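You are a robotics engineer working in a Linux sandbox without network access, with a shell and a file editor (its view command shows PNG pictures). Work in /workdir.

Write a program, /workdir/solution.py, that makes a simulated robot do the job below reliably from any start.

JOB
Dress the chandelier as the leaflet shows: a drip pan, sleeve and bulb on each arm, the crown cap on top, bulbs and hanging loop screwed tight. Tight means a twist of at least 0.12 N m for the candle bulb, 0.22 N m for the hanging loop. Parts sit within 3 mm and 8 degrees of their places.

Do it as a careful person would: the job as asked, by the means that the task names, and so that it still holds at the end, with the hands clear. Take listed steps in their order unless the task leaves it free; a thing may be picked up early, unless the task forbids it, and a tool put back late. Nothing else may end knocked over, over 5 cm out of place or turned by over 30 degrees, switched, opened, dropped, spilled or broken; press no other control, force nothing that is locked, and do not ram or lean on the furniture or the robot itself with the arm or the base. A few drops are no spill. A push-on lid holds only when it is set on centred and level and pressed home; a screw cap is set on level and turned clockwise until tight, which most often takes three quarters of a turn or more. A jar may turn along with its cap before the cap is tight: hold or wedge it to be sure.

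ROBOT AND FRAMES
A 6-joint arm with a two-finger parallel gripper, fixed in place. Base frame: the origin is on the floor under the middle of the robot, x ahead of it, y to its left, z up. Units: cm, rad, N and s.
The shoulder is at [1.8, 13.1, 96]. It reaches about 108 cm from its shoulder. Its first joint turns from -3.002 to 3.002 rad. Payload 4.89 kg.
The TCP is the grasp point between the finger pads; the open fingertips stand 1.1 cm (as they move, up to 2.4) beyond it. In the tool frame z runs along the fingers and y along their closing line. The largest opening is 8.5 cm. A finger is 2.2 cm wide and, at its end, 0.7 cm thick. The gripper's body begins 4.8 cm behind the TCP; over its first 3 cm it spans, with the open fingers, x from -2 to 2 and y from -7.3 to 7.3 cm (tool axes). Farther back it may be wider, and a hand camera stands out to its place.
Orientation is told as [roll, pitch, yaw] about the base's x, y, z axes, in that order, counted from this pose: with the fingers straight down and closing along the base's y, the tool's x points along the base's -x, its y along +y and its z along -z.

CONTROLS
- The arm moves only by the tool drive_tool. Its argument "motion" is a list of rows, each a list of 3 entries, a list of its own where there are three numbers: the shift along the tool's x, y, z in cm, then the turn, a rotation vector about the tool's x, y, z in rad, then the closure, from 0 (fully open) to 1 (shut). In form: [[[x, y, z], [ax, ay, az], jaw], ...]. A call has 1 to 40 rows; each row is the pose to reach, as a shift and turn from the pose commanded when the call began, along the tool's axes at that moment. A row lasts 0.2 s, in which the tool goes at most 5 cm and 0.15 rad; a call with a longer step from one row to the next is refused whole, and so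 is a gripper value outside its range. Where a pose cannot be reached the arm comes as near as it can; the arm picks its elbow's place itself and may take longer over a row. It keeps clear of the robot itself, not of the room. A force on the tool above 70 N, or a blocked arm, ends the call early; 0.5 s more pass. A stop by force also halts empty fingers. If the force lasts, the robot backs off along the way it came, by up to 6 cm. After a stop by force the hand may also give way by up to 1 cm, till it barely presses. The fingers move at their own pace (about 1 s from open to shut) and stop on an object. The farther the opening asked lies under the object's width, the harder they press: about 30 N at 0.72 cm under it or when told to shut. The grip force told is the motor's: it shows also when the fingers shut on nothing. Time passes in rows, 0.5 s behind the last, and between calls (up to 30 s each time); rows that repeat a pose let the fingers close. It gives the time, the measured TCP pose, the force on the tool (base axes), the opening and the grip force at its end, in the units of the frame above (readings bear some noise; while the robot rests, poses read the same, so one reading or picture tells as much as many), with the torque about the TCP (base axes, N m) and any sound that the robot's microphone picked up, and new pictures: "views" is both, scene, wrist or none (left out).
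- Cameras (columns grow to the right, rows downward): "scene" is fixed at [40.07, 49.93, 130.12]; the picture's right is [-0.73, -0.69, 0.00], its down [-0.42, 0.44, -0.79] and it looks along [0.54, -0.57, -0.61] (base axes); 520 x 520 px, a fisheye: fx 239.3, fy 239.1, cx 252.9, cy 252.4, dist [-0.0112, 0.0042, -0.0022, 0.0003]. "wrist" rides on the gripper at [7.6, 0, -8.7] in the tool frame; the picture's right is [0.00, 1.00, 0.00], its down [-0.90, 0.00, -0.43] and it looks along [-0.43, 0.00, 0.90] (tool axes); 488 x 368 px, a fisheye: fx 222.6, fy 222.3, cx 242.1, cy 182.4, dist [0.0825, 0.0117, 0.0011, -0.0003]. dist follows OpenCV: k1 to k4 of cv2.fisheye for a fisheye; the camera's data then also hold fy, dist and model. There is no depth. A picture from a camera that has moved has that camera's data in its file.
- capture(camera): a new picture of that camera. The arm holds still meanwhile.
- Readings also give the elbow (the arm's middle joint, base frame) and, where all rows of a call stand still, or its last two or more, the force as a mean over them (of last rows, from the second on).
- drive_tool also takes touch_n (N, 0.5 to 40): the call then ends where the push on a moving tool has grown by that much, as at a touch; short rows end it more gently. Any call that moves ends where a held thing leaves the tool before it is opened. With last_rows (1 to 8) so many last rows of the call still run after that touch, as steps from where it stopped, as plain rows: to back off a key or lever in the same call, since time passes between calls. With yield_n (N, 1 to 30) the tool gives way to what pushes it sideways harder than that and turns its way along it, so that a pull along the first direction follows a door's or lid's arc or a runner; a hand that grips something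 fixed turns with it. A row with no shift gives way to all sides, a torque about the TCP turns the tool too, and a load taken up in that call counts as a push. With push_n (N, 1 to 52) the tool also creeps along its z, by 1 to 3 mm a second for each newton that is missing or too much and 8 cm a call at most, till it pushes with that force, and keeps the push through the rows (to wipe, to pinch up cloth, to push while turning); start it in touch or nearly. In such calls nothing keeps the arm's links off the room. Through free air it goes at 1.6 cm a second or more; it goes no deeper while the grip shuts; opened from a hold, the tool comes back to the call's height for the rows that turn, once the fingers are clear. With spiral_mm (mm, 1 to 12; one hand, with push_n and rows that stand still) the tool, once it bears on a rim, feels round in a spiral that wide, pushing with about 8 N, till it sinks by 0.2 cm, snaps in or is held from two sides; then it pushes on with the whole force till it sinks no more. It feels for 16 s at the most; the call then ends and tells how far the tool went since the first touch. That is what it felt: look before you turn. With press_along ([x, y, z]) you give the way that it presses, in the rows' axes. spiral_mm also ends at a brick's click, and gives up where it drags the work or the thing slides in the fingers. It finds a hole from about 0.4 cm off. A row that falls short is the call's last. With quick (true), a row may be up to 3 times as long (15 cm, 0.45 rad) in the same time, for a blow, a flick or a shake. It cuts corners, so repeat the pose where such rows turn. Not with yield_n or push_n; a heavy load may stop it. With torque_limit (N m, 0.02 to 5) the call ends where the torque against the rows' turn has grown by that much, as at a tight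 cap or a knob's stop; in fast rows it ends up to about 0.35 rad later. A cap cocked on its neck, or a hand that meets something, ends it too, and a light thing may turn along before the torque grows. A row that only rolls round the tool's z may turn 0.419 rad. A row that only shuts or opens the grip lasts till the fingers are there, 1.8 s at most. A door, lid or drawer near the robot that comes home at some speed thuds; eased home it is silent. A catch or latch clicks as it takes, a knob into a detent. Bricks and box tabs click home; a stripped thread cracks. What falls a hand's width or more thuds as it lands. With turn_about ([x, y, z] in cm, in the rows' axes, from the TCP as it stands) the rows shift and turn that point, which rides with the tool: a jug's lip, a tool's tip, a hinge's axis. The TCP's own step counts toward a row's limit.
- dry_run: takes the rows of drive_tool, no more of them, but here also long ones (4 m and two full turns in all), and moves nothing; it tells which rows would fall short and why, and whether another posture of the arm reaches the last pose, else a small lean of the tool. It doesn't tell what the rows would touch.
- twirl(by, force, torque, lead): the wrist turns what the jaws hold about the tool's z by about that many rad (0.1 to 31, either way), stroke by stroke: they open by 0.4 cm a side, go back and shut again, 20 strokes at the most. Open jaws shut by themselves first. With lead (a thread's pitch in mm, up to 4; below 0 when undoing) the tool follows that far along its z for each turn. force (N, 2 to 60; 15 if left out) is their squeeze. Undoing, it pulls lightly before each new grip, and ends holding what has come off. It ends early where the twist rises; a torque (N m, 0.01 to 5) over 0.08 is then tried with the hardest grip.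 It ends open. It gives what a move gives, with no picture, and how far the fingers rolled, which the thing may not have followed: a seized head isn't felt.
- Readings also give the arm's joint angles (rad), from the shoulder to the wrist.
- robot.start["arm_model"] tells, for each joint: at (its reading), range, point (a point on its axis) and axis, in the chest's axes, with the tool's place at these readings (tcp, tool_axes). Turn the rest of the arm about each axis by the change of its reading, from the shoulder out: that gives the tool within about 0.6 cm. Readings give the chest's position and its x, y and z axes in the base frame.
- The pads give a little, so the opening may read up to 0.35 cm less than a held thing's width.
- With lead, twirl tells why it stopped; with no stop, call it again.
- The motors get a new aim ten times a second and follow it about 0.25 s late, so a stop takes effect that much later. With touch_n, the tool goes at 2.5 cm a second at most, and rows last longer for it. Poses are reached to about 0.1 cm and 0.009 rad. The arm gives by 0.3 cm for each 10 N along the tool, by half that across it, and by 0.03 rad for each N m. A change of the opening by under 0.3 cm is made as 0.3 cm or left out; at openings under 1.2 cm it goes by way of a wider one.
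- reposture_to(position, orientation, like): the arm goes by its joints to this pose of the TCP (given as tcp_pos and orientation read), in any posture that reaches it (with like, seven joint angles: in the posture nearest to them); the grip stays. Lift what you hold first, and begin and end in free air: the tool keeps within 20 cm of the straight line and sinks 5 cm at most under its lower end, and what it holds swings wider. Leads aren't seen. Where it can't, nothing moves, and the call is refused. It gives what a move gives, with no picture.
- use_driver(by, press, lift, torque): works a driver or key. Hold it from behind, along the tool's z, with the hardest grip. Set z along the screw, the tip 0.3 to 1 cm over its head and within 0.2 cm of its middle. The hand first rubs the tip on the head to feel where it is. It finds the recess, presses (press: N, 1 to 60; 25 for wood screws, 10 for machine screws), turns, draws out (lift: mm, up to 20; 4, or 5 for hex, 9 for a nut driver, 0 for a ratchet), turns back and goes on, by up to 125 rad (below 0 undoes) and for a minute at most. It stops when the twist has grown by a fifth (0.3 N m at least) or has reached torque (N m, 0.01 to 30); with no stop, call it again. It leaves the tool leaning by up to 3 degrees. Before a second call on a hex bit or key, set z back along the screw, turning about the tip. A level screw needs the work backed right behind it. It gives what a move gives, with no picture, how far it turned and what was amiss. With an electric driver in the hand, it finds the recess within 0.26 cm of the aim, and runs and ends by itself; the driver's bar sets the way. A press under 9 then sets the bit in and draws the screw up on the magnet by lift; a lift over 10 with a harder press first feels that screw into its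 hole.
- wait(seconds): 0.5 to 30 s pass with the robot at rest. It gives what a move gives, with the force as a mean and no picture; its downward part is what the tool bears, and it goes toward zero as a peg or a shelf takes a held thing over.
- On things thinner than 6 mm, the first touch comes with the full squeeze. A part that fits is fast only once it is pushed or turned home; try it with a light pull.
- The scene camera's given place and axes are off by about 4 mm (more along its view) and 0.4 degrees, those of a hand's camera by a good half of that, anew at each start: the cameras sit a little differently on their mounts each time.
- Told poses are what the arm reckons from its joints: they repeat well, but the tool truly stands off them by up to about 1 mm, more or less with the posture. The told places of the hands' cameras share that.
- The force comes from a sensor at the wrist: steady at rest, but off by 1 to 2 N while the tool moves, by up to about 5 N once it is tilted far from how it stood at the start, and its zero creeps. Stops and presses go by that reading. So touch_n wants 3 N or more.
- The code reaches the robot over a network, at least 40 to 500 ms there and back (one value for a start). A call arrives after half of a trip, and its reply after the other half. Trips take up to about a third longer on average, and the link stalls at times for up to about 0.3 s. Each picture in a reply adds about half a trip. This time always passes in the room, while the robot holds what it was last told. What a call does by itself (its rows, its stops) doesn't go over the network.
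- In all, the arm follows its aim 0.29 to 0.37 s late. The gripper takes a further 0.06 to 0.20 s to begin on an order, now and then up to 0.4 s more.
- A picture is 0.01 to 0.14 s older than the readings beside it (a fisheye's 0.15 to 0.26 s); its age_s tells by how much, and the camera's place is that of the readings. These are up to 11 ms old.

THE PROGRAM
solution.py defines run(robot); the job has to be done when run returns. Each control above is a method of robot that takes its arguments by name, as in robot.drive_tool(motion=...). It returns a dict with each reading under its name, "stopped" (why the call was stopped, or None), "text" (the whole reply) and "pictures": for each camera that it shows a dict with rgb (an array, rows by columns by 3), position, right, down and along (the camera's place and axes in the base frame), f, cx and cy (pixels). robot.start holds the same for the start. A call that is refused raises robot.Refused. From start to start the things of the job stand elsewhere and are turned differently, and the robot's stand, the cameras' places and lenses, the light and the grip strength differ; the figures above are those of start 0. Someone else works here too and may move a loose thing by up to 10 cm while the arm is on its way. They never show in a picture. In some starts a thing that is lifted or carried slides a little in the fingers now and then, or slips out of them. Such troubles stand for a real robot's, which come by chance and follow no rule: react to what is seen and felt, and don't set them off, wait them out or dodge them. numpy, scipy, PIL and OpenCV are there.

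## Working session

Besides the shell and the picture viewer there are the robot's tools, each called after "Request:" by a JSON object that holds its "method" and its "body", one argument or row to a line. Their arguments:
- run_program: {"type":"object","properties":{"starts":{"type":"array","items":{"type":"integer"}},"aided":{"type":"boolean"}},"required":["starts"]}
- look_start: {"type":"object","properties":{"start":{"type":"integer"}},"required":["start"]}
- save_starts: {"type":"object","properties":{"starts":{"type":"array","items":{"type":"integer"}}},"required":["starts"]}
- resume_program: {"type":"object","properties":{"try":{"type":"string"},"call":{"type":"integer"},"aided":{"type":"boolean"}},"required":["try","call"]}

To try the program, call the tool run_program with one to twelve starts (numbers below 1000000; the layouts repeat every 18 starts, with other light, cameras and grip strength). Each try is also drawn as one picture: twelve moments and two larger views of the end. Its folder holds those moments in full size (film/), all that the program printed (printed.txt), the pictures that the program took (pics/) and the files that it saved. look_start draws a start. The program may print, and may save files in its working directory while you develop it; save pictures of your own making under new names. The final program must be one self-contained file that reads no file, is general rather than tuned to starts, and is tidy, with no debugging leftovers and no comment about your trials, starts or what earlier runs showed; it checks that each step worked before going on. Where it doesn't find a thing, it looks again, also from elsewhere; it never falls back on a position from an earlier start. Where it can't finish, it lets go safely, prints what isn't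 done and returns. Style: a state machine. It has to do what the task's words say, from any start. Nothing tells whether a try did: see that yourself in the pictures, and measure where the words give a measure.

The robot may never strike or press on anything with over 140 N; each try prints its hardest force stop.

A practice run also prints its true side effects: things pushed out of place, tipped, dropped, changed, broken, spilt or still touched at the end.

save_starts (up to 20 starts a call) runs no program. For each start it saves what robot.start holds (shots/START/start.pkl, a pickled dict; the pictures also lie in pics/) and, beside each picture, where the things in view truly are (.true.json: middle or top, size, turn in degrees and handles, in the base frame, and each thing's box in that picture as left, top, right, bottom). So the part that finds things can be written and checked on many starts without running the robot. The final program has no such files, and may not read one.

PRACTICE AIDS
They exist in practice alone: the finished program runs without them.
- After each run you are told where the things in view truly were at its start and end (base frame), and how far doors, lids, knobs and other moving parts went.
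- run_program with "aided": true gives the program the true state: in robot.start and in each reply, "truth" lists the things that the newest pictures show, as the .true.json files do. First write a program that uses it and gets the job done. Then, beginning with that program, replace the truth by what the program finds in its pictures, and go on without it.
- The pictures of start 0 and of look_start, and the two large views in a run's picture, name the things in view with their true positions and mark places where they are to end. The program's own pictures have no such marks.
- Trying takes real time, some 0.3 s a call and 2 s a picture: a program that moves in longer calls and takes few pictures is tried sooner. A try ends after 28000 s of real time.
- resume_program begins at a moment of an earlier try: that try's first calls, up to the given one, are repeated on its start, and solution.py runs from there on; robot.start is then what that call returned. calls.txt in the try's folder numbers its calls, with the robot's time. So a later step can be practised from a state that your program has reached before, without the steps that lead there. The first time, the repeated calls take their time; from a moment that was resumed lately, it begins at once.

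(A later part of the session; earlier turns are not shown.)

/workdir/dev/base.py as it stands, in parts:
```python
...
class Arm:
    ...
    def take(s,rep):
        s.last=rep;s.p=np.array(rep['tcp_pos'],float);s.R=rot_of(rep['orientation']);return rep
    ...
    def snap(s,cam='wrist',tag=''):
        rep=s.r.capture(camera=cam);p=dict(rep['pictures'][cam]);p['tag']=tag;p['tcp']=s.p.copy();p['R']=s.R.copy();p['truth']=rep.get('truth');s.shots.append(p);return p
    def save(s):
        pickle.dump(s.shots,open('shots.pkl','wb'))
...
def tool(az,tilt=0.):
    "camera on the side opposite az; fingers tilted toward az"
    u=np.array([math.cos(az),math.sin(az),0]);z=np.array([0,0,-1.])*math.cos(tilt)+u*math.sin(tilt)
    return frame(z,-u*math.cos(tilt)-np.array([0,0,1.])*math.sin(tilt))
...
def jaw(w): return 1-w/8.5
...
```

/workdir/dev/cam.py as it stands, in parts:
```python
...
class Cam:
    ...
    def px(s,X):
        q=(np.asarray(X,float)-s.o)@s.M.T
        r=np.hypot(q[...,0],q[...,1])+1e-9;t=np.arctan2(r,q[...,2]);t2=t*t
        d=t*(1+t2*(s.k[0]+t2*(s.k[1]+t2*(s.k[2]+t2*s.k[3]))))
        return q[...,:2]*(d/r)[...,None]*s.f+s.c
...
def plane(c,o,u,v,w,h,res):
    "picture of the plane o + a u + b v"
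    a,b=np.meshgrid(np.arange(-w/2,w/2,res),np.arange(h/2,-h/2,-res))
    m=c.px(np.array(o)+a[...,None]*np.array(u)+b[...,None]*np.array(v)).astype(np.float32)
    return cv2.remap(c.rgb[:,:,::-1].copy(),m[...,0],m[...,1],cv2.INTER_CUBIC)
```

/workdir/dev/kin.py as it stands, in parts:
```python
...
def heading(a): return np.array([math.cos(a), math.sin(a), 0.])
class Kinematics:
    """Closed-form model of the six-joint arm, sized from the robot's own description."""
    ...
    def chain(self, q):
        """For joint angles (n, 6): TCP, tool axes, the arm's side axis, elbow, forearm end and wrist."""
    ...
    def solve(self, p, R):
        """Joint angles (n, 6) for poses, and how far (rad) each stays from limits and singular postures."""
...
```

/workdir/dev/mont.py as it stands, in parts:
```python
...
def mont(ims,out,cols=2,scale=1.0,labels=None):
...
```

```bash
cd /workdir; d=$(ls -d runs/* | tail -1); cat $d/log.txt | cut -c1-220
```

```text
grip 104.76 83 F [-0.2, 0.1, 0.5] T -0.04 0.77 27.0   [(102.6, 83.0)]
turn 104.69 -97 F [-1.2, 4.5, 0.7] T 0.01 0.77 27.3   [(102.5, -97.0)]
turn 104.69 -97 F [-1.3, 4.2, 0.4] T 0.01 0.77 26.9   [(102.5, 83.0)]
turn 104.65 -97 F [2.2, 2.3, 0.5] T 0.03 0.77 26.7   [(102.4, -97.0)]
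turn 104.56 -97 F [-3.4, 1.5, 0.5] T 0.03 0.77 26.8   [(102.3, 83.0)]
turn 104.53 -97 F [-0.3, 0.0, 0.5] T 0.02 0.77 27.6   [(102.2, -97.0)]
turn 104.45 -97 F [2.2, 2.5, 0.6] T 0.03 0.77 26.9   [(102.2, 83.0)]
turn 104.39 -97 F [-1.5, 3.8, 0.6] T 0.01 0.77 26.8   [(102.1, -97.0)]
turn 104.41 -97 F [2.0, 2.3, 0.4] T -0.04 0.77 27.0   [(102.0, 83.0)]
turn 104.38 -97 F [-0.4, 4.2, 0.5] T 0.02 0.77 26.7   [(101.9, -97.0)]
turn 104.29 -97 F [2.1, 2.3, 0.4] T 0.01 0.77 27.1   [(101.9, 83.0)]
turn 104.22 -97 F [-2.8, 1.2, 0.8] T 0.02 0.77 26.6   [(101.8, -97.0)]
turn 104.24 -95 F [-0.2, 0.3, 0.6] T -0.23 0.77 27.2 stopped in row 12: the torque grew by the amount a  [(101.7, 84.0)]
step 104.24 -97 F [-0.4, 0.3, 0.5] T 0.37 0.77 26.8   [(101.7, 84.0)]
step 104.24 -98 F [0.4, -1.3, 0.4] T 0.45 0.79 26.4   [(101.7, 83.0)]
step 104.24 -101 F [-0.1, -0.6, 0.5] T 0.52 0.79 26.5   [(101.7, 81.0)]
step 104.24 -103 F [-0.7, -0.4, 0.4] T 0.67 0.84 26.2   [(101.7, 80.0)]
step 104.24 -105 F [-0.3, -0.9, 0.3] T 0.68 0.92 26.5   [(101.7, 79.0)]
step 104.24 -107 F [-0.7, -0.6, 0.7] T 0.69 0.99 27.1   [(101.7, 79.0)]
step 104.25 -110 F [-0.5, -1.0, 0.4] T 0.71 1.08 26.9   [(101.7, 79.0)]
step 104.25 -112 F [-1.2, -1.5, 0.3] T 0.7 1.21 26.9   [(101.7, 79.0)]
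step 104.25 -114 F [-2.7, -3.0, 0.7] T 0.75 1.23 26.5   [(101.7, 78.0)]
step 104.25 -116 F [-3.1, -2.9, 0.7] T 0.78 1.32 27.0   [(101.7, 78.0)]
step 104.25 -123 F [-1.0, 0.7, 0.2] T 0.78 1.56 26.7   [(101.7, 76.0)]
step 104.24 -129 F [-0.6, 0.2, 0.5] T 1.06 1.76 26.4   [(101.7, 74.0)]
step 104.24 -136 F [-0.2, 1.6, 1.0] T 1.18 1.96 26.7   [(101.7, 71.0)]
step 104.23 -143 F [2.9, 5.1, 0.5] T 1.21 2.31 26.7   [(101.7, 71.0)]
step 104.23 -151 F [3.6, 9.0, 0.4] T 0.9 2.64 27.3   [(101.7, 69.0)]
step 104.21 -157 F [8.4, 9.3, 0.6] T 0.9 2.84 27.3   [(101.7, 68.0)]
step 104.21 -164 F [15.8, 10.1, 0.5] T 0.96 3.04 26.9   [(101.7, 68.0)]
step 104.19 -171 F [19.8, 9.2, 0.1] T 0.93 3.19 27.0   [(101.7, 68.0)]
step 104.2 -178 F [27.3, 9.5, 0.4] T 0.96 3.32 26.4   [(101.7, 68.0)]
step 104.22 175 F [33.0, 5.1, 0.1] T 0.96 3.41 26.9   [(101.7, 67.0)]
step 104.22 168 F [39.0, 2.5, 0.5] T 0.9 3.43 26.9   [(101.7, 67.0)]
step 104.24 160 F [46.8, -4.8, 0.5] T 0.35 3.37 27.0   [(101.7, 67.0)]
open 104.25 -20 F [-0.1, 0.6, 0.4] T -0.01 5.57 0.1   [(101.7, 67.0)]
```

```bash
cd /workdir; cat > dev/e1.py <<'E'
def run(robot):
    A=Arm(robot);K=Kinematics(robot.start);rad=math.radians
    for c in ('scene','wrist'):
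        p=dict(robot.start['pictures'][c]);p['tag']='start '+c;p['tcp']=A.p.copy();p['R']=A.R.copy();A.shots.append(p)
    gx,gy=np.meshgrid(np.arange(-110,130,1.5),np.arange(-130,130,1.5));G=np.stack([gx,gy,0*gx+74],-1)
    votes=np.zeros(gx.shape)
    def add(p):
        c=Cam(p);m=c.px(G).astype(np.float32);im=cv2.remap(cv2.GaussianBlur(c.rgb,(0,0),1.5),m[...,0],m[...,1],cv2.INTER_LINEAR).astype(float)
        votes[...]+=((im[...,2]-im[...,0])/(im[...,2]+im[...,0]+20)>.11)
    for p in A.shots:add(p)
    done=set()
    def go(p,R):
        q0=K.solve(A.p,A.R)[0][0];q1,s=K.solve(p,R);assert s[0]>0,(p,s)
        n=int(np.ceil(max(np.abs(q1[0]-q0).sum()/.12,1)));n=min(n,39)
        P,Rs=K.chain(q0+(q1[0]-q0)*np.linspace(0,1,n+1)[1:,None])[:2];P[:,2]=np.maximum(P[:,2],108)
        rows=[[list(A.R.T@(a-A.p)),list(Rot.from_matrix(A.R.T@b).as_rotvec()),0.] for a,b in zip(P,Rs)]
        A.take(robot.drive_tool(motion=rows+[rows[-1]]))
    while True:
        m=cv2.morphologyEx((votes>0).astype(np.uint8),cv2.MORPH_OPEN,np.ones((3,3)))
        n,l,st,_=cv2.connectedComponentsWithStats(m);k=1+np.argmax(st[1:,4]);hull=cv2.convexHull(G[l==k][:,:2].astype(np.float32))
        todo=[]
        for r,step,tilt in ((46,24,-.1),(70,15,-.05)):
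            for az in range(-120,121,step):
                look=K.origin+heading(rad(az))*(r+6)
                if (r,az) not in done and cv2.pointPolygonTest(hull,(float(look[0]),float(look[1])),True)>-4:
                    p=K.origin+heading(rad(az))*(r+7);p[2]=109;todo.append((np.linalg.norm(p-A.p),r,az,p,tool(rad(az),tilt)))
        if not todo:break
        _,r,az,p,R=min(todo,key=lambda t:t[0]);done.add((r,az));go(p,R);add(A.snap(tag=f'{r} {az}'))
    sc=robot.start['pictures']['scene']
    if abs(sc['position'][1]-49.93)<.011 and sc['position'][2]<131:
        p=np.array(sc['position'])+np.array(sc['along'])*36+[0,0,3]
        for az,w in ((-45,8.5),(45,8.5),(-45,2.5)):
            go(p,tool(rad(az)));A.go(jaw=jaw(w),hold=3);A.snap('scene','hand %g'%w);A.snap(tag='hand %g'%w)
    A.save()
E
cat dev/base.py dev/kin.py dev/cam.py dev/e1.py > solution.py
```

```text
(no output)
```

Request:
{"method": "run_program", "body": {
  "starts": [0,2,3,6,10,14]
}}

```text
start 0: the program crashed; ended at 10 s after 5 calls; force stops 0; side effects: none; picture: runs/012_start0/film.png
truly, at the start (base frame, cm): drip pan middle [74.1, 38.4, 74.8], turned 22.0 degrees; candle sleeve middle [65.7, 52.6, 77.5], turned 155.0 degrees; drip pan middle [61.1, 44.3, 74.8], turned 63.0 degrees; candle sleeve middle [64.7, 33.7, 77.5], turned 41.0 degrees; drip pan middle [72.0, 17.9, 74.8], turned -120.0 degrees; candle sleeve middle [59.8, 7.2, 77.5], turned 122.0 degrees; drip pan middle [50.2, 2.8, 74.8], turned -33.0 degrees; candle sleeve middle [79.3, 46.2, 77.5], turned 66.0 degrees; crown cap middle [57.9, -41.5, 74.7], turned -30.0 degrees; candle bulb middle [82.3, -11.0, 75.7], turned 140.0 degrees; candle bulb middle [51.7, -18.1, 75.7], turned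 154.0 degrees; candle bulb middle [77.1, -8.8, 75.7], turned 31.0 degrees; candle bulb middle [87.5, 2.5, 75.7], turned 97.0 degrees; hanging loop middle [73.5, -39.2, 75.0], turned -5.0 degrees
truly, at the end (base frame, cm): drip pan middle [74.1, 38.4, 74.8], turned 22.0 degrees; candle sleeve middle [65.7, 52.6, 77.5], turned 155.0 degrees; drip pan middle [61.1, 44.3, 74.8], turned 63.0 degrees; candle sleeve middle [64.7, 33.7, 77.5], turned 41.0 degrees; drip pan middle [72.0, 17.9, 74.8], turned -120.0 degrees; candle sleeve middle [59.8, 7.2, 77.5], turned 122.0 degrees; drip pan middle [50.2, 2.8, 74.8], turned -33.0 degrees; candle sleeve middle [79.3, 46.2, 77.5], turned 66.0 degrees; crown cap middle [57.9, -41.5, 74.7], turned -30.0 degrees; candle bulb middle [82.3, -11.0, 75.7], turned 140.0 degrees; candle bulb middle [51.7, -18.1, 75.7], turned 154.0 degrees; candle bulb middle [77.1, -8.8, 75.7], turned 31.0 degrees; candle bulb middle [87.5, 2.5, 75.7], turned 97.0 degrees; hanging loop middle [73.5, -39.2, 75.0], turned -5.0 degrees; bulb block middle [67.7, -20.2, 75.3], turned -96.0 degrees
Traceback (most recent call last):
  File "solution.py", line 169, in run
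    _,r,az,p,R=min(todo,key=lambda t:t[0]);done.add((r,az));go(p,R);add(A.snap(tag=f'{r} {az}'))
                                                            ~~^^^^^
  File "solution.py", line 158, in go
    A.take(robot.drive_tool(motion=rows+[rows[-1]]))
           ~~~~~~~~~~~~~~~~^^^^^^^^^^^^^^^^^^^^^^^^
Refused: row 1 steps farther than a row can; nothing moved

start 2: the program crashed; ended at 5 s after 3 calls; force stops 0; side effects: none; picture: runs/012_start2/film.png
truly, at the start (base frame, cm): drip pan middle [79.5, 15.4, 74.8], turned -10.0 degrees; candle sleeve middle [69.4, -5.3, 77.5], turned -115.0 degrees; drip pan middle [71.9, -14.0, 74.8], turned -77.0 degrees; candle sleeve middle [85.1, -19.7, 77.5], turned 162.0 degrees; drip pan middle [95.8, 4.2, 74.8], turned -98.0 degrees; candle sleeve middle [93.3, 12.1, 77.5], turned 30.0 degrees; drip pan middle [23.0, -33.8, 74.8], turned 136.0 degrees; candle sleeve middle [58.3, -7.3, 77.5], turned -37.0 degrees; crown cap middle [36.0, -44.2, 74.7], turned 5.0 degrees; candle bulb middle [57.6, -32.0, 75.7], turned -32.0 degrees; candle bulb middle [75.0, -27.6, 75.7], turned 37.0 degrees; candle bulb middle [28.5, -40.1, 75.7], turned -86.0 degrees; candle bulb middle [66.7, -29.2, 75.7], turned 144.0 degrees; hanging loop middle [52.8, -57.5, 75.0], turned -22.0 degrees
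truly, at the end (base frame, cm): drip pan middle [79.5, 15.4, 74.8], turned -10.0 degrees; candle sleeve middle [69.4, -5.3, 77.5], turned -115.0 degrees; drip pan middle [71.9, -14.0, 74.8], turned -77.0 degrees; candle sleeve middle [85.1, -19.7, 77.5], turned 162.0 degrees; drip pan middle [95.8, 4.2, 74.8], turned -98.0 degrees; candle sleeve middle [93.3, 12.1, 77.5], turned 30.0 degrees; drip pan middle [23.0, -33.8, 74.8], turned 136.0 degrees; candle sleeve middle [58.3, -7.3, 77.5], turned -37.0 degrees; crown cap middle [36.0, -44.2, 74.7], turned 5.0 degrees; candle bulb middle [57.6, -32.0, 75.7], turned -32.0 degrees; candle bulb middle [75.0, -27.6, 75.7], turned 37.0 degrees; candle bulb middle [28.5, -40.1, 75.7], turned -86.0 degrees; candle bulb middle [66.7, -29.2, 75.7], turned 144.0 degrees; hanging loop middle [52.8, -57.5, 75.0], turned -22.0 degrees; bulb block middle [42.8, -33.6, 75.3], turned -135.0 degrees
Traceback (most recent call last):
  File "solution.py", line 169, in run
    _,r,az,p,R=min(todo,key=lambda t:t[0]);done.add((r,az));go(p,R);add(A.snap(tag=f'{r} {az}'))
                                                            ~~^^^^^
  File "solution.py", line 158, in go
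    A.take(robot.drive_tool(motion=rows+[rows[-1]]))
           ~~~~~~~~~~~~~~~~^^^^^^^^^^^^^^^^^^^^^^^^
Refused: row 1 steps farther than a row can; nothing moved

start 3: the program crashed; ended at 2 s after 3 calls; force stops 0; side effects: none; picture: runs/012_start3/film.png
truly, at the start (base frame, cm): drip pan middle [71.4, 65.3, 74.8], turned 129.0 degrees; candle sleeve middle [57.0, 38.5, 75.1], turned 131.0 degrees; drip pan middle [82.0, 53.6, 74.8], turned -129.0 degrees; candle sleeve middle [51.7, 42.0, 77.5], turned 160.0 degrees; drip pan middle [61.0, 58.5, 74.8], turned -149.0 degrees; candle sleeve middle [55.0, 68.0, 77.5], turned 79.0 degrees; drip pan middle [60.9, -16.8, 74.8], turned 18.0 degrees; candle sleeve middle [81.6, 43.5, 78.7], turned 172.0 degrees; crown cap middle [68.8, 16.2, 74.7], turned -115.0 degrees; candle bulb middle [80.2, 23.0, 75.7], turned -53.0 degrees; candle bulb middle [89.4, 21.2, 75.7], turned -177.0 degrees; candle bulb middle [60.9, -6.0, 75.7], turned 50.0 degrees; candle bulb middle [55.3, 10.1, 75.7], turned -26.0 degrees; hanging loop middle [90.7, 6.1, 75.0], turned 157.0 degrees
truly, at the end (base frame, cm): drip pan middle [71.4, 65.3, 74.8], turned 129.0 degrees; candle sleeve middle [57.0, 38.5, 75.1], turned 131.0 degrees; drip pan middle [82.0, 53.6, 74.8], turned -129.0 degrees; candle sleeve middle [51.7, 42.0, 77.5], turned 160.0 degrees; drip pan middle [61.0, 58.5, 74.8], turned -149.0 degrees; candle sleeve middle [55.0, 68.0, 77.5], turned 79.0 degrees; drip pan middle [60.9, -16.8, 74.8], turned 18.0 degrees; candle sleeve middle [81.6, 43.5, 78.7], turned 172.0 degrees; crown cap middle [68.8, 16.2, 74.7], turned -115.0 degrees; candle bulb middle [80.2, 23.0, 75.7], turned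 -53.0 degrees; candle bulb middle [89.4, 21.2, 75.7], turned -177.0 degrees; candle bulb middle [60.9, -6.0, 75.7], turned 50.0 degrees; candle bulb middle [55.3, 10.1, 75.7], turned -26.0 degrees; hanging loop middle [90.7, 6.1, 75.0], turned 157.0 degrees; bulb block middle [69.0, 1.5, 75.3], turned -90.0 degrees
Traceback (most recent call last):
  File "solution.py", line 169, in run
    _,r,az,p,R=min(todo,key=lambda t:t[0]);done.add((r,az));go(p,R);add(A.snap(tag=f'{r} {az}'))
                                                            ~~^^^^^
  File "solution.py", line 158, in go
    A.take(robot.drive_tool(motion=rows+[rows[-1]]))
           ~~~~~~~~~~~~~~~~^^^^^^^^^^^^^^^^^^^^^^^^
Refused: row 1 steps farther than a row can; nothing moved

start 6: the program crashed; ended at 6 s after 3 calls; force stops 0; side effects: none; picture: runs/012_start6/film.png
truly, at the start (base frame, cm): drip pan middle [85.2, -21.0, 74.8], turned 108.0 degrees; candle sleeve middle [75.0, -37.1, 77.5], turned -13.0 degrees; drip pan middle [97.9, -24.0, 74.8], turned 130.0 degrees; candle sleeve middle [81.7, -29.4, 77.5], turned 49.0 degrees; drip pan middle [57.0, -39.6, 74.8], turned -92.0 degrees; candle sleeve middle [86.2, -32.5, 77.5], turned 37.0 degrees; drip pan middle [39.2, -70.4, 74.8], turned 20.0 degrees; candle sleeve middle [80.3, -8.9, 77.5], turned -105.0 degrees; crown cap middle [59.4, -58.4, 74.7], turned -132.0 degrees; candle bulb middle [34.9, -60.4, 75.7], turned -158.0 degrees; candle bulb middle [45.0, -75.9, 75.7], turned -167.0 degrees; candle bulb middle [44.2, -41.2, 75.7], turned 128.0 degrees; candle bulb middle [51.7, -83.1, 75.7], turned -122.0 degrees; hanging loop middle [69.6, -62.5, 75.0], turned -91.0 degrees
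truly, at the end (base frame, cm): drip pan middle [85.2, -21.0, 74.8], turned 108.0 degrees; candle sleeve middle [75.0, -37.1, 77.5], turned -13.0 degrees; drip pan middle [97.9, -24.0, 74.8], turned 130.0 degrees; candle sleeve middle [81.7, -29.4, 77.5], turned 49.0 degrees; drip pan middle [57.0, -39.6, 74.8], turned -92.0 degrees; candle sleeve middle [86.2, -32.5, 77.5], turned 37.0 degrees; drip pan middle [39.2, -70.4, 74.8], turned 20.0 degrees; candle sleeve middle [80.3, -8.9, 77.5], turned -105.0 degrees; crown cap middle [59.4, -58.4, 74.7], turned -132.0 degrees; candle bulb middle [34.9, -60.4, 75.7], turned -158.0 degrees; candle bulb middle [45.0, -75.9, 75.7], turned -167.0 degrees; candle bulb middle [44.2, -41.2, 75.7], turned 128.0 degrees; candle bulb middle [51.7, -83.1, 75.7], turned -122.0 degrees; hanging loop middle [69.6, -62.5, 75.0], turned -91.0 degrees; bulb block middle [49.6, -70.6, 75.3], turned -144.0 degrees; peg board middle [78.8, -32.9, 75.3], turned -135.0 degrees
Traceback (most recent call last):
  File "solution.py", line 169, in run
    _,r,az,p,R=min(todo,key=lambda t:t[0]);done.add((r,az));go(p,R);add(A.snap(tag=f'{r} {az}'))
                                                            ~~^^^^^
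  File "solution.py", line 158, in go
    A.take(robot.drive_tool(motion=rows+[rows[-1]]))
           ~~~~~~~~~~~~~~~~^^^^^^^^^^^^^^^^^^^^^^^^
Refused: row 1 steps farther than a row can; nothing moved

start 10: the program crashed; ended at 3 s after 3 calls; force stops 0; side effects: none; picture: runs/012_start10/film.png
truly, at the start (base frame, cm): drip pan middle [49.1, -9.9, 74.8], turned 44.0 degrees; candle sleeve middle [71.1, -8.4, 77.5], turned 159.0 degrees; drip pan middle [69.5, 1.0, 74.8], turned 41.0 degrees; candle sleeve middle [52.2, -17.0, 75.1], turned -84.0 degrees; drip pan middle [74.4, -15.7, 74.8], turned -92.0 degrees; candle sleeve middle [63.4, -6.6, 75.1], turned -44.0 degrees; drip pan middle [12.2, -50.6, 74.8], turned -149.0 degrees; candle sleeve middle [59.8, -1.1, 77.5], turned -158.0 degrees; crown cap middle [51.2, -69.0, 74.7], turned -55.0 degrees; candle bulb middle [30.8, -27.0, 75.7], turned -167.0 degrees; candle bulb middle [38.3, -22.0, 75.7], turned -122.0 degrees; candle bulb middle [27.7, -72.0, 75.7], turned 138.0 degrees; candle bulb middle [22.7, -67.3, 75.7], turned -140.0 degrees; hanging loop middle [44.1, -48.9, 75.0], turned -82.0 degrees
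truly, at the end (base frame, cm): drip pan middle [49.1, -9.9, 74.8], turned 44.0 degrees; candle sleeve middle [71.1, -8.4, 77.5], turned 159.0 degrees; drip pan middle [69.5, 1.0, 74.8], turned 41.0 degrees; candle sleeve middle [52.2, -17.0, 75.1], turned -84.0 degrees; drip pan middle [74.4, -15.7, 74.8], turned -92.0 degrees; candle sleeve middle [63.4, -6.6, 75.1], turned -44.0 degrees; drip pan middle [12.2, -50.6, 74.8], turned -149.0 degrees; candle sleeve middle [59.8, -1.1, 77.5], turned -158.0 degrees; crown cap middle [51.2, -69.0, 74.7], turned -55.0 degrees; candle bulb middle [30.8, -27.0, 75.7], turned -167.0 degrees; candle bulb middle [38.3, -22.0, 75.7], turned -122.0 degrees; candle bulb middle [27.7, -72.0, 75.7], turned 138.0 degrees; candle bulb middle [22.7, -67.3, 75.7], turned -140.0 degrees; hanging loop middle [44.1, -48.9, 75.0], turned -82.0 degrees; bulb block middle [32.2, -51.3, 75.3], turned -135.0 degrees; peg board middle [62.5, -23.9, 75.3], turned -158.0 degrees
Traceback (most recent call last):
  File "solution.py", line 169, in run
    _,r,az,p,R=min(todo,key=lambda t:t[0]);done.add((r,az));go(p,R);add(A.snap(tag=f'{r} {az}'))
                                                            ~~^^^^^
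  File "solution.py", line 158, in go
    A.take(robot.drive_tool(motion=rows+[rows[-1]]))
           ~~~~~~~~~~~~~~~~^^^^^^^^^^^^^^^^^^^^^^^^
Refused: row 1 steps farther than a row can; nothing moved

start 14: the program crashed; ended at 7 s after 3 calls; force stops 0; side effects: none; picture: runs/012_start14/film.png
truly, at the start (base frame, cm): drip pan middle [76.5, 14.6, 74.8], turned -111.0 degrees; candle sleeve middle [78.1, 3.0, 78.7], turned -136.0 degrees; drip pan middle [90.6, 20.7, 74.8], turned 123.0 degrees; candle sleeve middle [96.0, -6.0, 77.5], turned -53.0 degrees; drip pan middle [85.0, -5.9, 74.8], turned 176.0 degrees; candle sleeve middle [92.4, -19.0, 78.3], turned -27.0 degrees; drip pan middle [68.4, -57.4, 74.8], turned -167.0 degrees; candle sleeve middle [83.0, -12.1, 77.5], turned 7.0 degrees; crown cap middle [70.0, -31.1, 74.7], turned -44.0 degrees; candle bulb middle [84.2, -36.1, 75.7], turned 79.0 degrees; candle bulb middle [94.2, -34.5, 75.7], turned -43.0 degrees; candle bulb middle [76.5, -26.1, 75.7], turned 138.0 degrees; candle bulb middle [77.7, -15.6, 75.7], turned 130.0 degrees; hanging loop middle [85.9, -54.8, 75.0], turned 78.0 degrees
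truly, at the end (base frame, cm): drip pan middle [76.5, 14.6, 74.8], turned -111.0 degrees; candle sleeve middle [78.1, 3.0, 78.7], turned -136.0 degrees; drip pan middle [90.6, 20.7, 74.8], turned 123.0 degrees; candle sleeve middle [96.0, -6.0, 77.5], turned -53.0 degrees; drip pan middle [85.0, -5.9, 74.8], turned 176.0 degrees; candle sleeve middle [92.4, -19.0, 78.3], turned -27.0 degrees; drip pan middle [68.4, -57.4, 74.8], turned -167.0 degrees; candle sleeve middle [83.0, -12.1, 77.5], turned 7.0 degrees; crown cap middle [70.0, -31.1, 74.7], turned -44.0 degrees; candle bulb middle [84.2, -36.1, 75.7], turned 79.0 degrees; candle bulb middle [94.2, -34.5, 75.7], turned -43.0 degrees; candle bulb middle [76.5, -26.1, 75.7], turned 138.0 degrees; candle bulb middle [77.7, -15.6, 75.7], turned 130.0 degrees; hanging loop middle [85.9, -54.8, 75.0], turned 78.0 degrees; bulb block middle [84.0, -43.5, 75.3], turned -90.0 degrees
Traceback (most recent call last):
  File "solution.py", line 169, in run
    _,r,az,p,R=min(todo,key=lambda t:t[0]);done.add((r,az));go(p,R);add(A.snap(tag=f'{r} {az}'))
                                                            ~~^^^^^
  File "solution.py", line 158, in go
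    A.take(robot.drive_tool(motion=rows+[rows[-1]]))
           ~~~~~~~~~~~~~~~~^^^^^^^^^^^^^^^^^^^^^^^^
Refused: row 1 steps farther than a row can; nothing moved
```

```bash
cd /workdir; ls -d runs/* | tail -6
```

```text
runs/012_start0
runs/012_start10
runs/012_start14
runs/012_start2
runs/012_start3
runs/012_start6
```

```bash
cd /workdir; sed -i 's|n=int(np.ceil(max(np.abs(q1\[0\]-q0).sum()/.12,1)));n=min(n,39)|n=39|' dev/e1.py; cat dev/base.py dev/kin.py dev/cam.py dev/e1.py > solution.py; cp solution.py dev/survey_prog.py
```

```text
(no output)
```

Request:
{"method": "run_program", "body": {
  "starts": [0,2,3,6,10,14]
}}

```text
start 0: the program ran to its end; ended at 133 s after 32 calls; force stops 0; side effects: none; picture: runs/013_start0/film.png
truly, at the start (base frame, cm): drip pan middle [74.1, 38.4, 74.8], turned 22.0 degrees; candle sleeve middle [65.7, 52.6, 77.5], turned 155.0 degrees; drip pan middle [61.1, 44.3, 74.8], turned 63.0 degrees; candle sleeve middle [64.7, 33.7, 77.5], turned 41.0 degrees; drip pan middle [72.0, 17.9, 74.8], turned -120.0 degrees; candle sleeve middle [59.8, 7.2, 77.5], turned 122.0 degrees; drip pan middle [50.2, 2.8, 74.8], turned -33.0 degrees; candle sleeve middle [79.3, 46.2, 77.5], turned 66.0 degrees; crown cap middle [57.9, -41.5, 74.7], turned -30.0 degrees; candle bulb middle [82.3, -11.0, 75.7], turned 140.0 degrees; candle bulb middle [51.7, -18.1, 75.7], turned 154.0 degrees; candle bulb middle [77.1, -8.8, 75.7], turned 31.0 degrees; candle bulb middle [87.5, 2.5, 75.7], turned 97.0 degrees; hanging loop middle [73.5, -39.2, 75.0], turned -5.0 degrees
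truly, at the end (base frame, cm): drip pan middle [74.1, 38.4, 74.8], turned 22.0 degrees; candle sleeve middle [65.7, 52.6, 77.5], turned 155.0 degrees; drip pan middle [61.1, 44.3, 74.8], turned 63.0 degrees; candle sleeve middle [64.7, 33.7, 77.5], turned 41.0 degrees; drip pan middle [72.0, 17.9, 74.8], turned -120.0 degrees; candle sleeve middle [59.8, 7.2, 77.5], turned 122.0 degrees; drip pan middle [50.2, 2.8, 74.8], turned -33.0 degrees; candle sleeve middle [79.3, 46.2, 77.5], turned 66.0 degrees; crown cap middle [57.9, -41.5, 74.7], turned -30.0 degrees; candle bulb middle [82.3, -11.0, 75.7], turned 140.0 degrees; candle bulb middle [51.7, -18.1, 75.7], turned 154.0 degrees; candle bulb middle [77.1, -8.8, 75.7], turned 31.0 degrees; candle bulb middle [87.5, 2.5, 75.7], turned 97.0 degrees; hanging loop middle [73.5, -39.2, 75.0], turned -5.0 degrees; peg board middle [69.0, 27.5, 75.3], turned -90.0 degrees

start 2: the program ran to its end; ended at 47 s after 10 calls; force stops 0; side effects: none; picture: runs/013_start2/film.png
truly, at the start (base frame, cm): drip pan middle [79.5, 15.4, 74.8], turned -10.0 degrees; candle sleeve middle [69.4, -5.3, 77.5], turned -115.0 degrees; drip pan middle [71.9, -14.0, 74.8], turned -77.0 degrees; candle sleeve middle [85.1, -19.7, 77.5], turned 162.0 degrees; drip pan middle [95.8, 4.2, 74.8], turned -98.0 degrees; candle sleeve middle [93.3, 12.1, 77.5], turned 30.0 degrees; drip pan middle [23.0, -33.8, 74.8], turned 136.0 degrees; candle sleeve middle [58.3, -7.3, 77.5], turned -37.0 degrees; crown cap middle [36.0, -44.2, 74.7], turned 5.0 degrees; candle bulb middle [57.6, -32.0, 75.7], turned -32.0 degrees; candle bulb middle [75.0, -27.6, 75.7], turned 37.0 degrees; candle bulb middle [28.5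, -40.1, 75.7], turned -86.0 degrees; candle bulb middle [66.7, -29.2, 75.7], turned 144.0 degrees; hanging loop middle [52.8, -57.5, 75.0], turned -22.0 degrees
truly, at the end (base frame, cm): drip pan middle [79.5, 15.4, 74.8], turned -10.0 degrees; candle sleeve middle [69.4, -5.3, 77.5], turned -115.0 degrees; drip pan middle [71.9, -14.0, 74.8], turned -77.0 degrees; candle sleeve middle [85.1, -19.7, 77.5], turned 162.0 degrees; drip pan middle [95.8, 4.2, 74.8], turned -98.0 degrees; candle sleeve middle [93.3, 12.1, 77.5], turned 30.0 degrees; drip pan middle [23.0, -33.8, 74.8], turned 136.0 degrees; candle sleeve middle [58.3, -7.3, 77.5], turned -37.0 degrees; crown cap middle [36.0, -44.2, 74.7], turned 5.0 degrees; candle bulb middle [57.6, -32.0, 75.7], turned -32.0 degrees; candle bulb middle [75.0, -27.6, 75.7], turned 37.0 degrees; candle bulb middle [28.5, -40.1, 75.7], turned -86.0 degrees; candle bulb middle [66.7, -29.2, 75.7], turned 144.0 degrees; hanging loop middle [52.8, -57.5, 75.0], turned -22.0 degrees

start 3: the program ran to its end; ended at 63 s after 14 calls; force stops 0; side effects: none; picture: runs/013_start3/film.png
truly, at the start (base frame, cm): drip pan middle [71.4, 65.3, 74.8], turned 129.0 degrees; candle sleeve middle [57.0, 38.5, 75.1], turned 131.0 degrees; drip pan middle [82.0, 53.6, 74.8], turned -129.0 degrees; candle sleeve middle [51.7, 42.0, 77.5], turned 160.0 degrees; drip pan middle [61.0, 58.5, 74.8], turned -149.0 degrees; candle sleeve middle [55.0, 68.0, 77.5], turned 79.0 degrees; drip pan middle [60.9, -16.8, 74.8], turned 18.0 degrees; candle sleeve middle [81.6, 43.5, 78.7], turned 172.0 degrees; crown cap middle [68.8, 16.2, 74.7], turned -115.0 degrees; candle bulb middle [80.2, 23.0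, 75.7], turned -53.0 degrees; candle bulb middle [89.4, 21.2, 75.7], turned -177.0 degrees; candle bulb middle [60.9, -6.0, 75.7], turned 50.0 degrees; candle bulb middle [55.3, 10.1, 75.7], turned -26.0 degrees; hanging loop middle [90.7, 6.1, 75.0], turned 157.0 degrees
truly, at the end (base frame, cm): drip pan middle [71.4, 65.3, 74.8], turned 129.0 degrees; candle sleeve middle [57.0, 38.5, 75.1], turned 131.0 degrees; drip pan middle [82.0, 53.6, 74.8], turned -129.0 degrees; candle sleeve middle [51.7, 42.0, 77.5], turned 160.0 degrees; drip pan middle [61.0, 58.5, 74.8], turned -149.0 degrees; candle sleeve middle [55.0, 68.0, 77.5], turned 79.0 degrees; drip pan middle [60.9, -16.8, 74.8], turned 18.0 degrees; candle sleeve middle [81.6, 43.5, 78.7], turned 172.0 degrees; crown cap middle [68.8, 16.2, 74.7], turned -115.0 degrees; candle bulb middle [80.2, 23.0, 75.7], turned -53.0 degrees; candle bulb middle [89.4, 21.2, 75.7], turned -177.0 degrees; candle bulb middle [60.9, -6.0, 75.7], turned 50.0 degrees; candle bulb middle [55.3, 10.1, 75.7], turned -26.0 degrees; hanging loop middle [90.7, 6.1, 75.0], turned 157.0 degrees; bulb block middle [69.0, 1.5, 75.3], turned -90.0 degrees; peg board middle [73.2, 42.6, 75.3], turned -99.0 degrees

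start 6: the program ran to its end; ended at 37 s after 8 calls; force stops 0; side effects: none; picture: runs/013_start6/film.png
truly, at the start (base frame, cm): drip pan middle [85.2, -21.0, 74.8], turned 108.0 degrees; candle sleeve middle [75.0, -37.1, 77.5], turned -13.0 degrees; drip pan middle [97.9, -24.0, 74.8], turned 130.0 degrees; candle sleeve middle [81.7, -29.4, 77.5], turned 49.0 degrees; drip pan middle [57.0, -39.6, 74.8], turned -92.0 degrees; candle sleeve middle [86.2, -32.5, 77.5], turned 37.0 degrees; drip pan middle [39.2, -70.4, 74.8], turned 20.0 degrees; candle sleeve middle [80.3, -8.9, 77.5], turned -105.0 degrees; crown cap middle [59.4, -58.4, 74.7], turned -132.0 degrees; candle bulb middle [34.9, -60.4, 75.7], turned -158.0 degrees; candle bulb middle [45.0, -75.9, 75.7], turned -167.0 degrees; candle bulb middle [44.2, -41.2, 75.7], turned 128.0 degrees; candle bulb middle [51.7, -83.1, 75.7], turned -122.0 degrees; hanging loop middle [69.6, -62.5, 75.0], turned -91.0 degrees
truly, at the end (base frame, cm): drip pan middle [85.2, -21.0, 74.8], turned 108.0 degrees; candle sleeve middle [75.0, -37.1, 77.5], turned -13.0 degrees; drip pan middle [97.9, -24.0, 74.8], turned 130.0 degrees; candle sleeve middle [81.7, -29.4, 77.5], turned 49.0 degrees; drip pan middle [57.0, -39.6, 74.8], turned -92.0 degrees; candle sleeve middle [86.2, -32.5, 77.5], turned 37.0 degrees; drip pan middle [39.2, -70.4, 74.8], turned 20.0 degrees; candle sleeve middle [80.3, -8.9, 77.5], turned -105.0 degrees; crown cap middle [59.4, -58.4, 74.7], turned -132.0 degrees; candle bulb middle [34.9, -60.4, 75.7], turned -158.0 degrees; candle bulb middle [45.0, -75.9, 75.7], turned -167.0 degrees; candle bulb middle [44.2, -41.2, 75.7], turned 128.0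 degrees; candle bulb middle [51.7, -83.1, 75.7], turned -122.0 degrees; hanging loop middle [69.6, -62.5, 75.0], turned -91.0 degrees; cedar block middle [-3.6, -98.3, 75.1], turned -125.0 degrees; soap middle [2.8, -104.7, 75.0], turned -150.0 degrees

start 10: the program ran to its end; ended at 79 s after 18 calls; force stops 0; side effects: none; picture: runs/013_start10/film.png
truly, at the start (base frame, cm): drip pan middle [49.1, -9.9, 74.8], turned 44.0 degrees; candle sleeve middle [71.1, -8.4, 77.5], turned 159.0 degrees; drip pan middle [69.5, 1.0, 74.8], turned 41.0 degrees; candle sleeve middle [52.2, -17.0, 75.1], turned -84.0 degrees; drip pan middle [74.4, -15.7, 74.8], turned -92.0 degrees; candle sleeve middle [63.4, -6.6, 75.1], turned -44.0 degrees; drip pan middle [12.2, -50.6, 74.8], turned -149.0 degrees; candle sleeve middle [59.8, -1.1, 77.5], turned -158.0 degrees; crown cap middle [51.2, -69.0, 74.7], turned -55.0 degrees; candle bulb middle [30.8, -27.0, 75.7], turned -167.0 degrees; candle bulb middle [38.3, -22.0, 75.7], turned -122.0 degrees; candle bulb middle [27.7, -72.0, 75.7], turned 138.0 degrees; candle bulb middle [22.7, -67.3, 75.7], turned -140.0 degrees; hanging loop middle [44.1, -48.9, 75.0], turned -82.0 degrees
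truly, at the end (base frame, cm): drip pan middle [49.1, -9.9, 74.8], turned 44.0 degrees; candle sleeve middle [71.1, -8.4, 77.5], turned 159.0 degrees; drip pan middle [69.5, 1.0, 74.8], turned 41.0 degrees; candle sleeve middle [52.2, -17.0, 75.1], turned -84.0 degrees; drip pan middle [74.4, -15.7, 74.8], turned -92.0 degrees; candle sleeve middle [63.4, -6.6, 75.1], turned -44.0 degrees; drip pan middle [12.2, -50.6, 74.8], turned -149.0 degrees; candle sleeve middle [59.8, -1.1, 77.5], turned -158.0 degrees; crown cap middle [51.2, -69.0, 74.7], turned -55.0 degrees; candle bulb middle [30.8, -27.0, 75.7], turned -167.0 degrees; candle bulb middle [38.3, -22.0, 75.7], turned -122.0 degrees; candle bulb middle [27.7, -72.0, 75.7], turned 138.0 degrees; candle bulb middle [22.7, -67.3, 75.7], turned -140.0 degrees; hanging loop middle [44.1, -48.9, 75.0], turned -82.0 degrees; peg board middle [62.5, -23.9, 75.3], turned -158.0 degrees; chandelier leaflet middle [84.1, -40.0, 87.3], turned -131.0 degrees

start 14: the program ran to its end; ended at 57 s after 12 calls; force stops 0; side effects: none; picture: runs/013_start14/film.png
truly, at the start (base frame, cm): drip pan middle [76.5, 14.6, 74.8], turned -111.0 degrees; candle sleeve middle [78.1, 3.0, 78.7], turned -136.0 degrees; drip pan middle [90.6, 20.7, 74.8], turned 123.0 degrees; candle sleeve middle [96.0, -6.0, 77.5], turned -53.0 degrees; drip pan middle [85.0, -5.9, 74.8], turned 176.0 degrees; candle sleeve middle [92.4, -19.0, 78.3], turned -27.0 degrees; drip pan middle [68.4, -57.4, 74.8], turned -167.0 degrees; candle sleeve middle [83.0, -12.1, 77.5], turned 7.0 degrees; crown cap middle [70.0, -31.1, 74.7], turned -44.0 degrees; candle bulb middle [84.2, -36.1, 75.7], turned 79.0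 degrees; candle bulb middle [94.2, -34.5, 75.7], turned -43.0 degrees; candle bulb middle [76.5, -26.1, 75.7], turned 138.0 degrees; candle bulb middle [77.7, -15.6, 75.7], turned 130.0 degrees; hanging loop middle [85.9, -54.8, 75.0], turned 78.0 degrees
truly, at the end (base frame, cm): drip pan middle [76.5, 14.6, 74.8], turned -111.0 degrees; candle sleeve middle [78.1, 3.0, 78.7], turned -136.0 degrees; drip pan middle [90.6, 20.7, 74.8], turned 123.0 degrees; candle sleeve middle [96.0, -6.0, 77.5], turned -53.0 degrees; drip pan middle [85.0, -5.9, 74.8], turned 176.0 degrees; candle sleeve middle [92.4, -19.0, 78.3], turned -27.0 degrees; candle sleeve middle [83.0, -12.1, 77.5], turned 7.0 degrees; crown cap middle [70.0, -31.1, 74.7], turned -44.0 degrees; candle bulb middle [84.2, -36.1, 75.7], turned 79.0 degrees; candle bulb middle [94.2, -34.5, 75.7], turned -43.0 degrees; candle bulb middle [76.5, -26.1, 75.7], turned 138.0 degrees; candle bulb middle [77.7, -15.6, 75.7], turned 130.0 degrees; knob backplate middle [80.0, 58.5, 74.4], turned -90.0 degrees; cabinet knob middle [87.5, 58.5, 75.5], turned -90.0 degrees
```

```bash
cd /workdir; cat > dev/t.py <<'E'
import sys;sys.path.insert(0,'dev')
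from cam import *;import pickle;from mont import mont
ims=[];L=[]
for i in (2,3,6,14,5,17,10,0):
    s=pickle.load(open(f'shots/{i}/start.pkl','rb'))
    for c in ('scene','wrist'):
        im=cv2.GaussianBlur(s['pictures'][c]['rgb'],(0,0),1).astype(float)
        b=np.log((im[...,2]+4)/(im[...,0]+4))
        v=b[b>.15];print(i,c,np.percentile(v,[10,50,90]).round(2),im[(b>.25)].mean(0).round(0))
        ims.append(cv2.resize(cv2.applyColorMap(np.clip(128+b*200,0,255).astype(np.uint8),cv2.COLORMAP_JET),(260,240)));L.append(i)
mont(ims,'dev/m.png',6,1,L)
for i in (0,2,3,6,10,14): print(i,[s['tag'] for s in pickle.load(open(f'runs/013_start{i}/shots.pkl','rb'))])
E
python3 dev/t.py
```

```text
2 scene [0.22 0.26 0.3 ] [23. 29. 32.]
2 wrist [0.2  0.23 0.25] [ 92. 114. 128.]
3 scene [0.18 0.22 0.37] [112. 145. 166.]
3 wrist [0.26 0.31 0.33] [ 96. 117. 132.]
6 scene [0.22 0.26 0.28] [ 83. 100. 112.]
6 wrist [0.2  0.22 0.24] [ 94. 114. 123.]
14 scene [0.22 0.32 0.48] [ 82. 105. 122.]
14 wrist [0.21 0.34 0.37] [114. 142. 162.]
5 scene [0.19 0.22 0.24] [ 72.  92. 101.]
5 wrist [0.19 0.21 0.23] [nan nan nan]
17 scene [0.21 0.26 0.36] [ 85. 103. 116.]
17 wrist [0.26 0.31 0.33] [ 85. 106. 118.]
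10 scene [0.19 0.26 0.29] [ 78.  94. 105.]
10 wrist [0.23 0.28 0.3 ] [ 88. 105. 118.]
0 scene [0.2  0.22 0.24] [ 87. 104. 117.]
0 wrist [0.2  0.35 0.37] [111. 138. 159.]
0 ['start scene', 'start wrist', '46 24', '70 0', '70 -15', '70 -30', '70 -45', '46 -24', '46 0', '70 15', '70 30', '70 45', 'hand 8.5', 'hand 8.5', 'hand 8.5', 'hand 8.5', 'hand 2.5', 'hand 2.5']
2 ['start scene', 'start wrist', '46 -48', '46 -24', '70 -30', '70 -45', '70 -60']
3 ['start scene', 'start wrist', '46 0', '46 -24', '70 -15', '70 0', '70 15', '70 30', '46 24']
6 ['start scene', 'start wrist', '70 -45', '70 -60', '70 -75', '70 -90']
10 ['start scene', 'start wrist', '46 -48', '46 -72', '46 -96', '70 -90', '70 -75', '70 -60', '70 -45', '70 -30', '46 -24']
14 ['start scene', 'start wrist', '70 -45', '70 -30', '70 -15', '70 0', '70 15', '70 30']/workdir/dev/t.py:9: RuntimeWarning: Mean of empty slice.
  v=b[b>.15];print(i,c,np.percentile(v,[10,50,90]).round(2),im[(b>.25)].mean(0).round(0))
numpy/_core/_methods.py:136: RuntimeWarning: invalid value encountered in divide
  ret = um.true_divide(
```

View /workdir/dev/m.png

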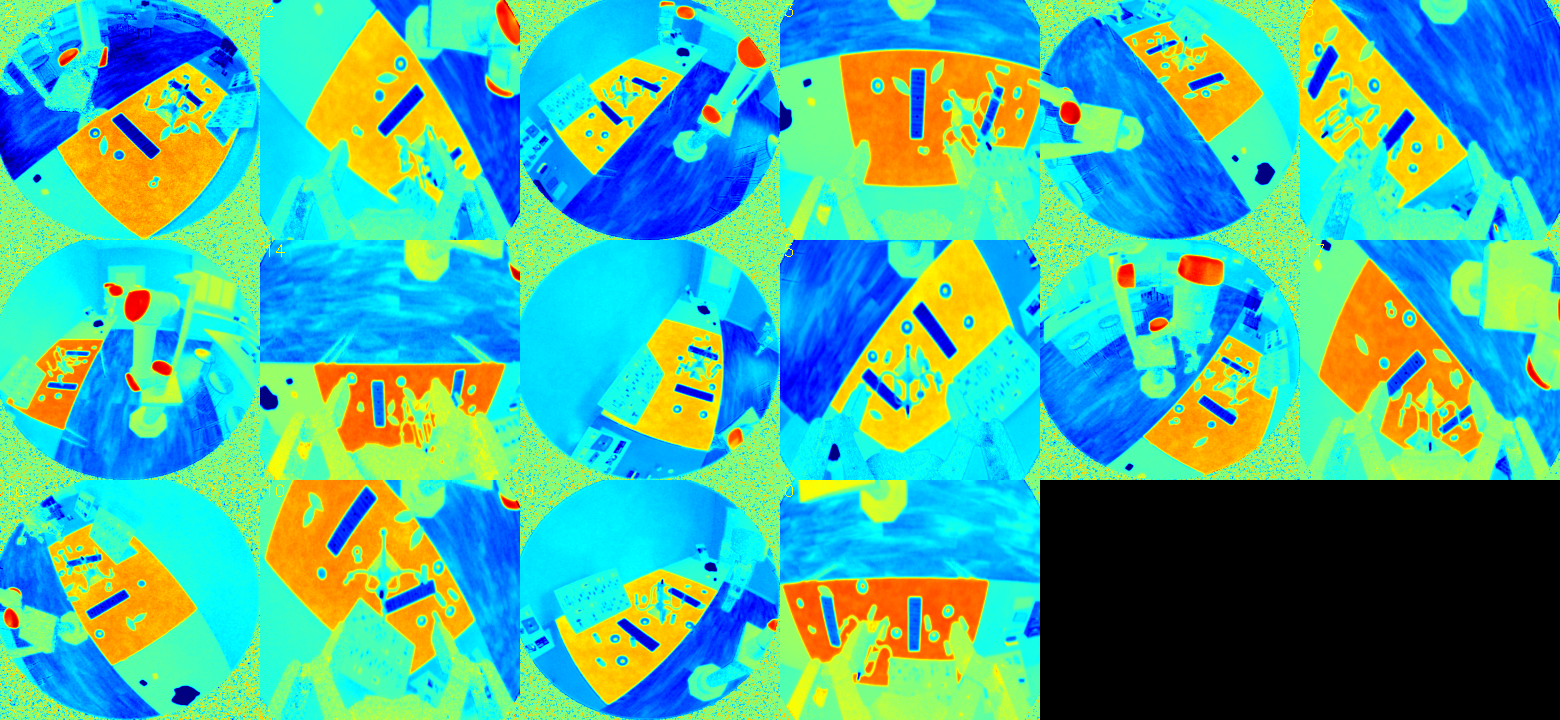

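```bash
cd /workdir; cat > dev/t.py <<'E'
import sys;sys.path.insert(0,'dev')
from cam import *;import pickle,math;from mont import mont
S=pickle.load(open('runs/013_start0/shots.pkl','rb'))[-6:]
def g(im): return (255*(im/255.)**.55).astype(np.uint8)
def grid(im,w,h,res,step=1,o=(0,0)):
    im=im.copy();ov=im.copy()
    for a in np.arange(np.ceil((o[0]-w/2)/step)*step,o[0]+w/2,step):
        x=int(round((a-o[0]+w/2)/res));cv2.line(ov,(x,0),(x,im.shape[0]),(0,255,0),1);cv2.putText(im,f'{a:g}',(x+1,im.shape[0]-3),0,.35,(0,255,255),1)
    for b in np.arange(np.ceil((o[1]-h/2)/step)*step,o[1]+h/2,step):
        y=int(round((h/2-b+o[1])/res));cv2.line(ov,(0,y),(im.shape[1],y),(0,255,0),1);cv2.putText(im,f'{b:g}',(1,y-2),0,.35,(0,255,255),1)
    return cv2.addWeighted(im,.8,ov,.2,0)
ims=[]
for k,ax in ((0,1),(2,0),(4,1)):
    s=S[k];c=Cam(s);R=s['R'];print((R.T@(c.o-s['tcp'])).round(1))
    ims.append(grid(g(plane(c,s['tcp']-9*R[:,2],R[:,ax],-R[:,2],28,30,.05)),28,30,.05,2,(0,9)))
mont(ims,'dev/m.png',3)
E
python3 dev/t.py
```

```text
[ 28.4   0.7 -19.1]
[ -0.7  28.5 -19.1]
[ 28.5   0.7 -19. ]
```

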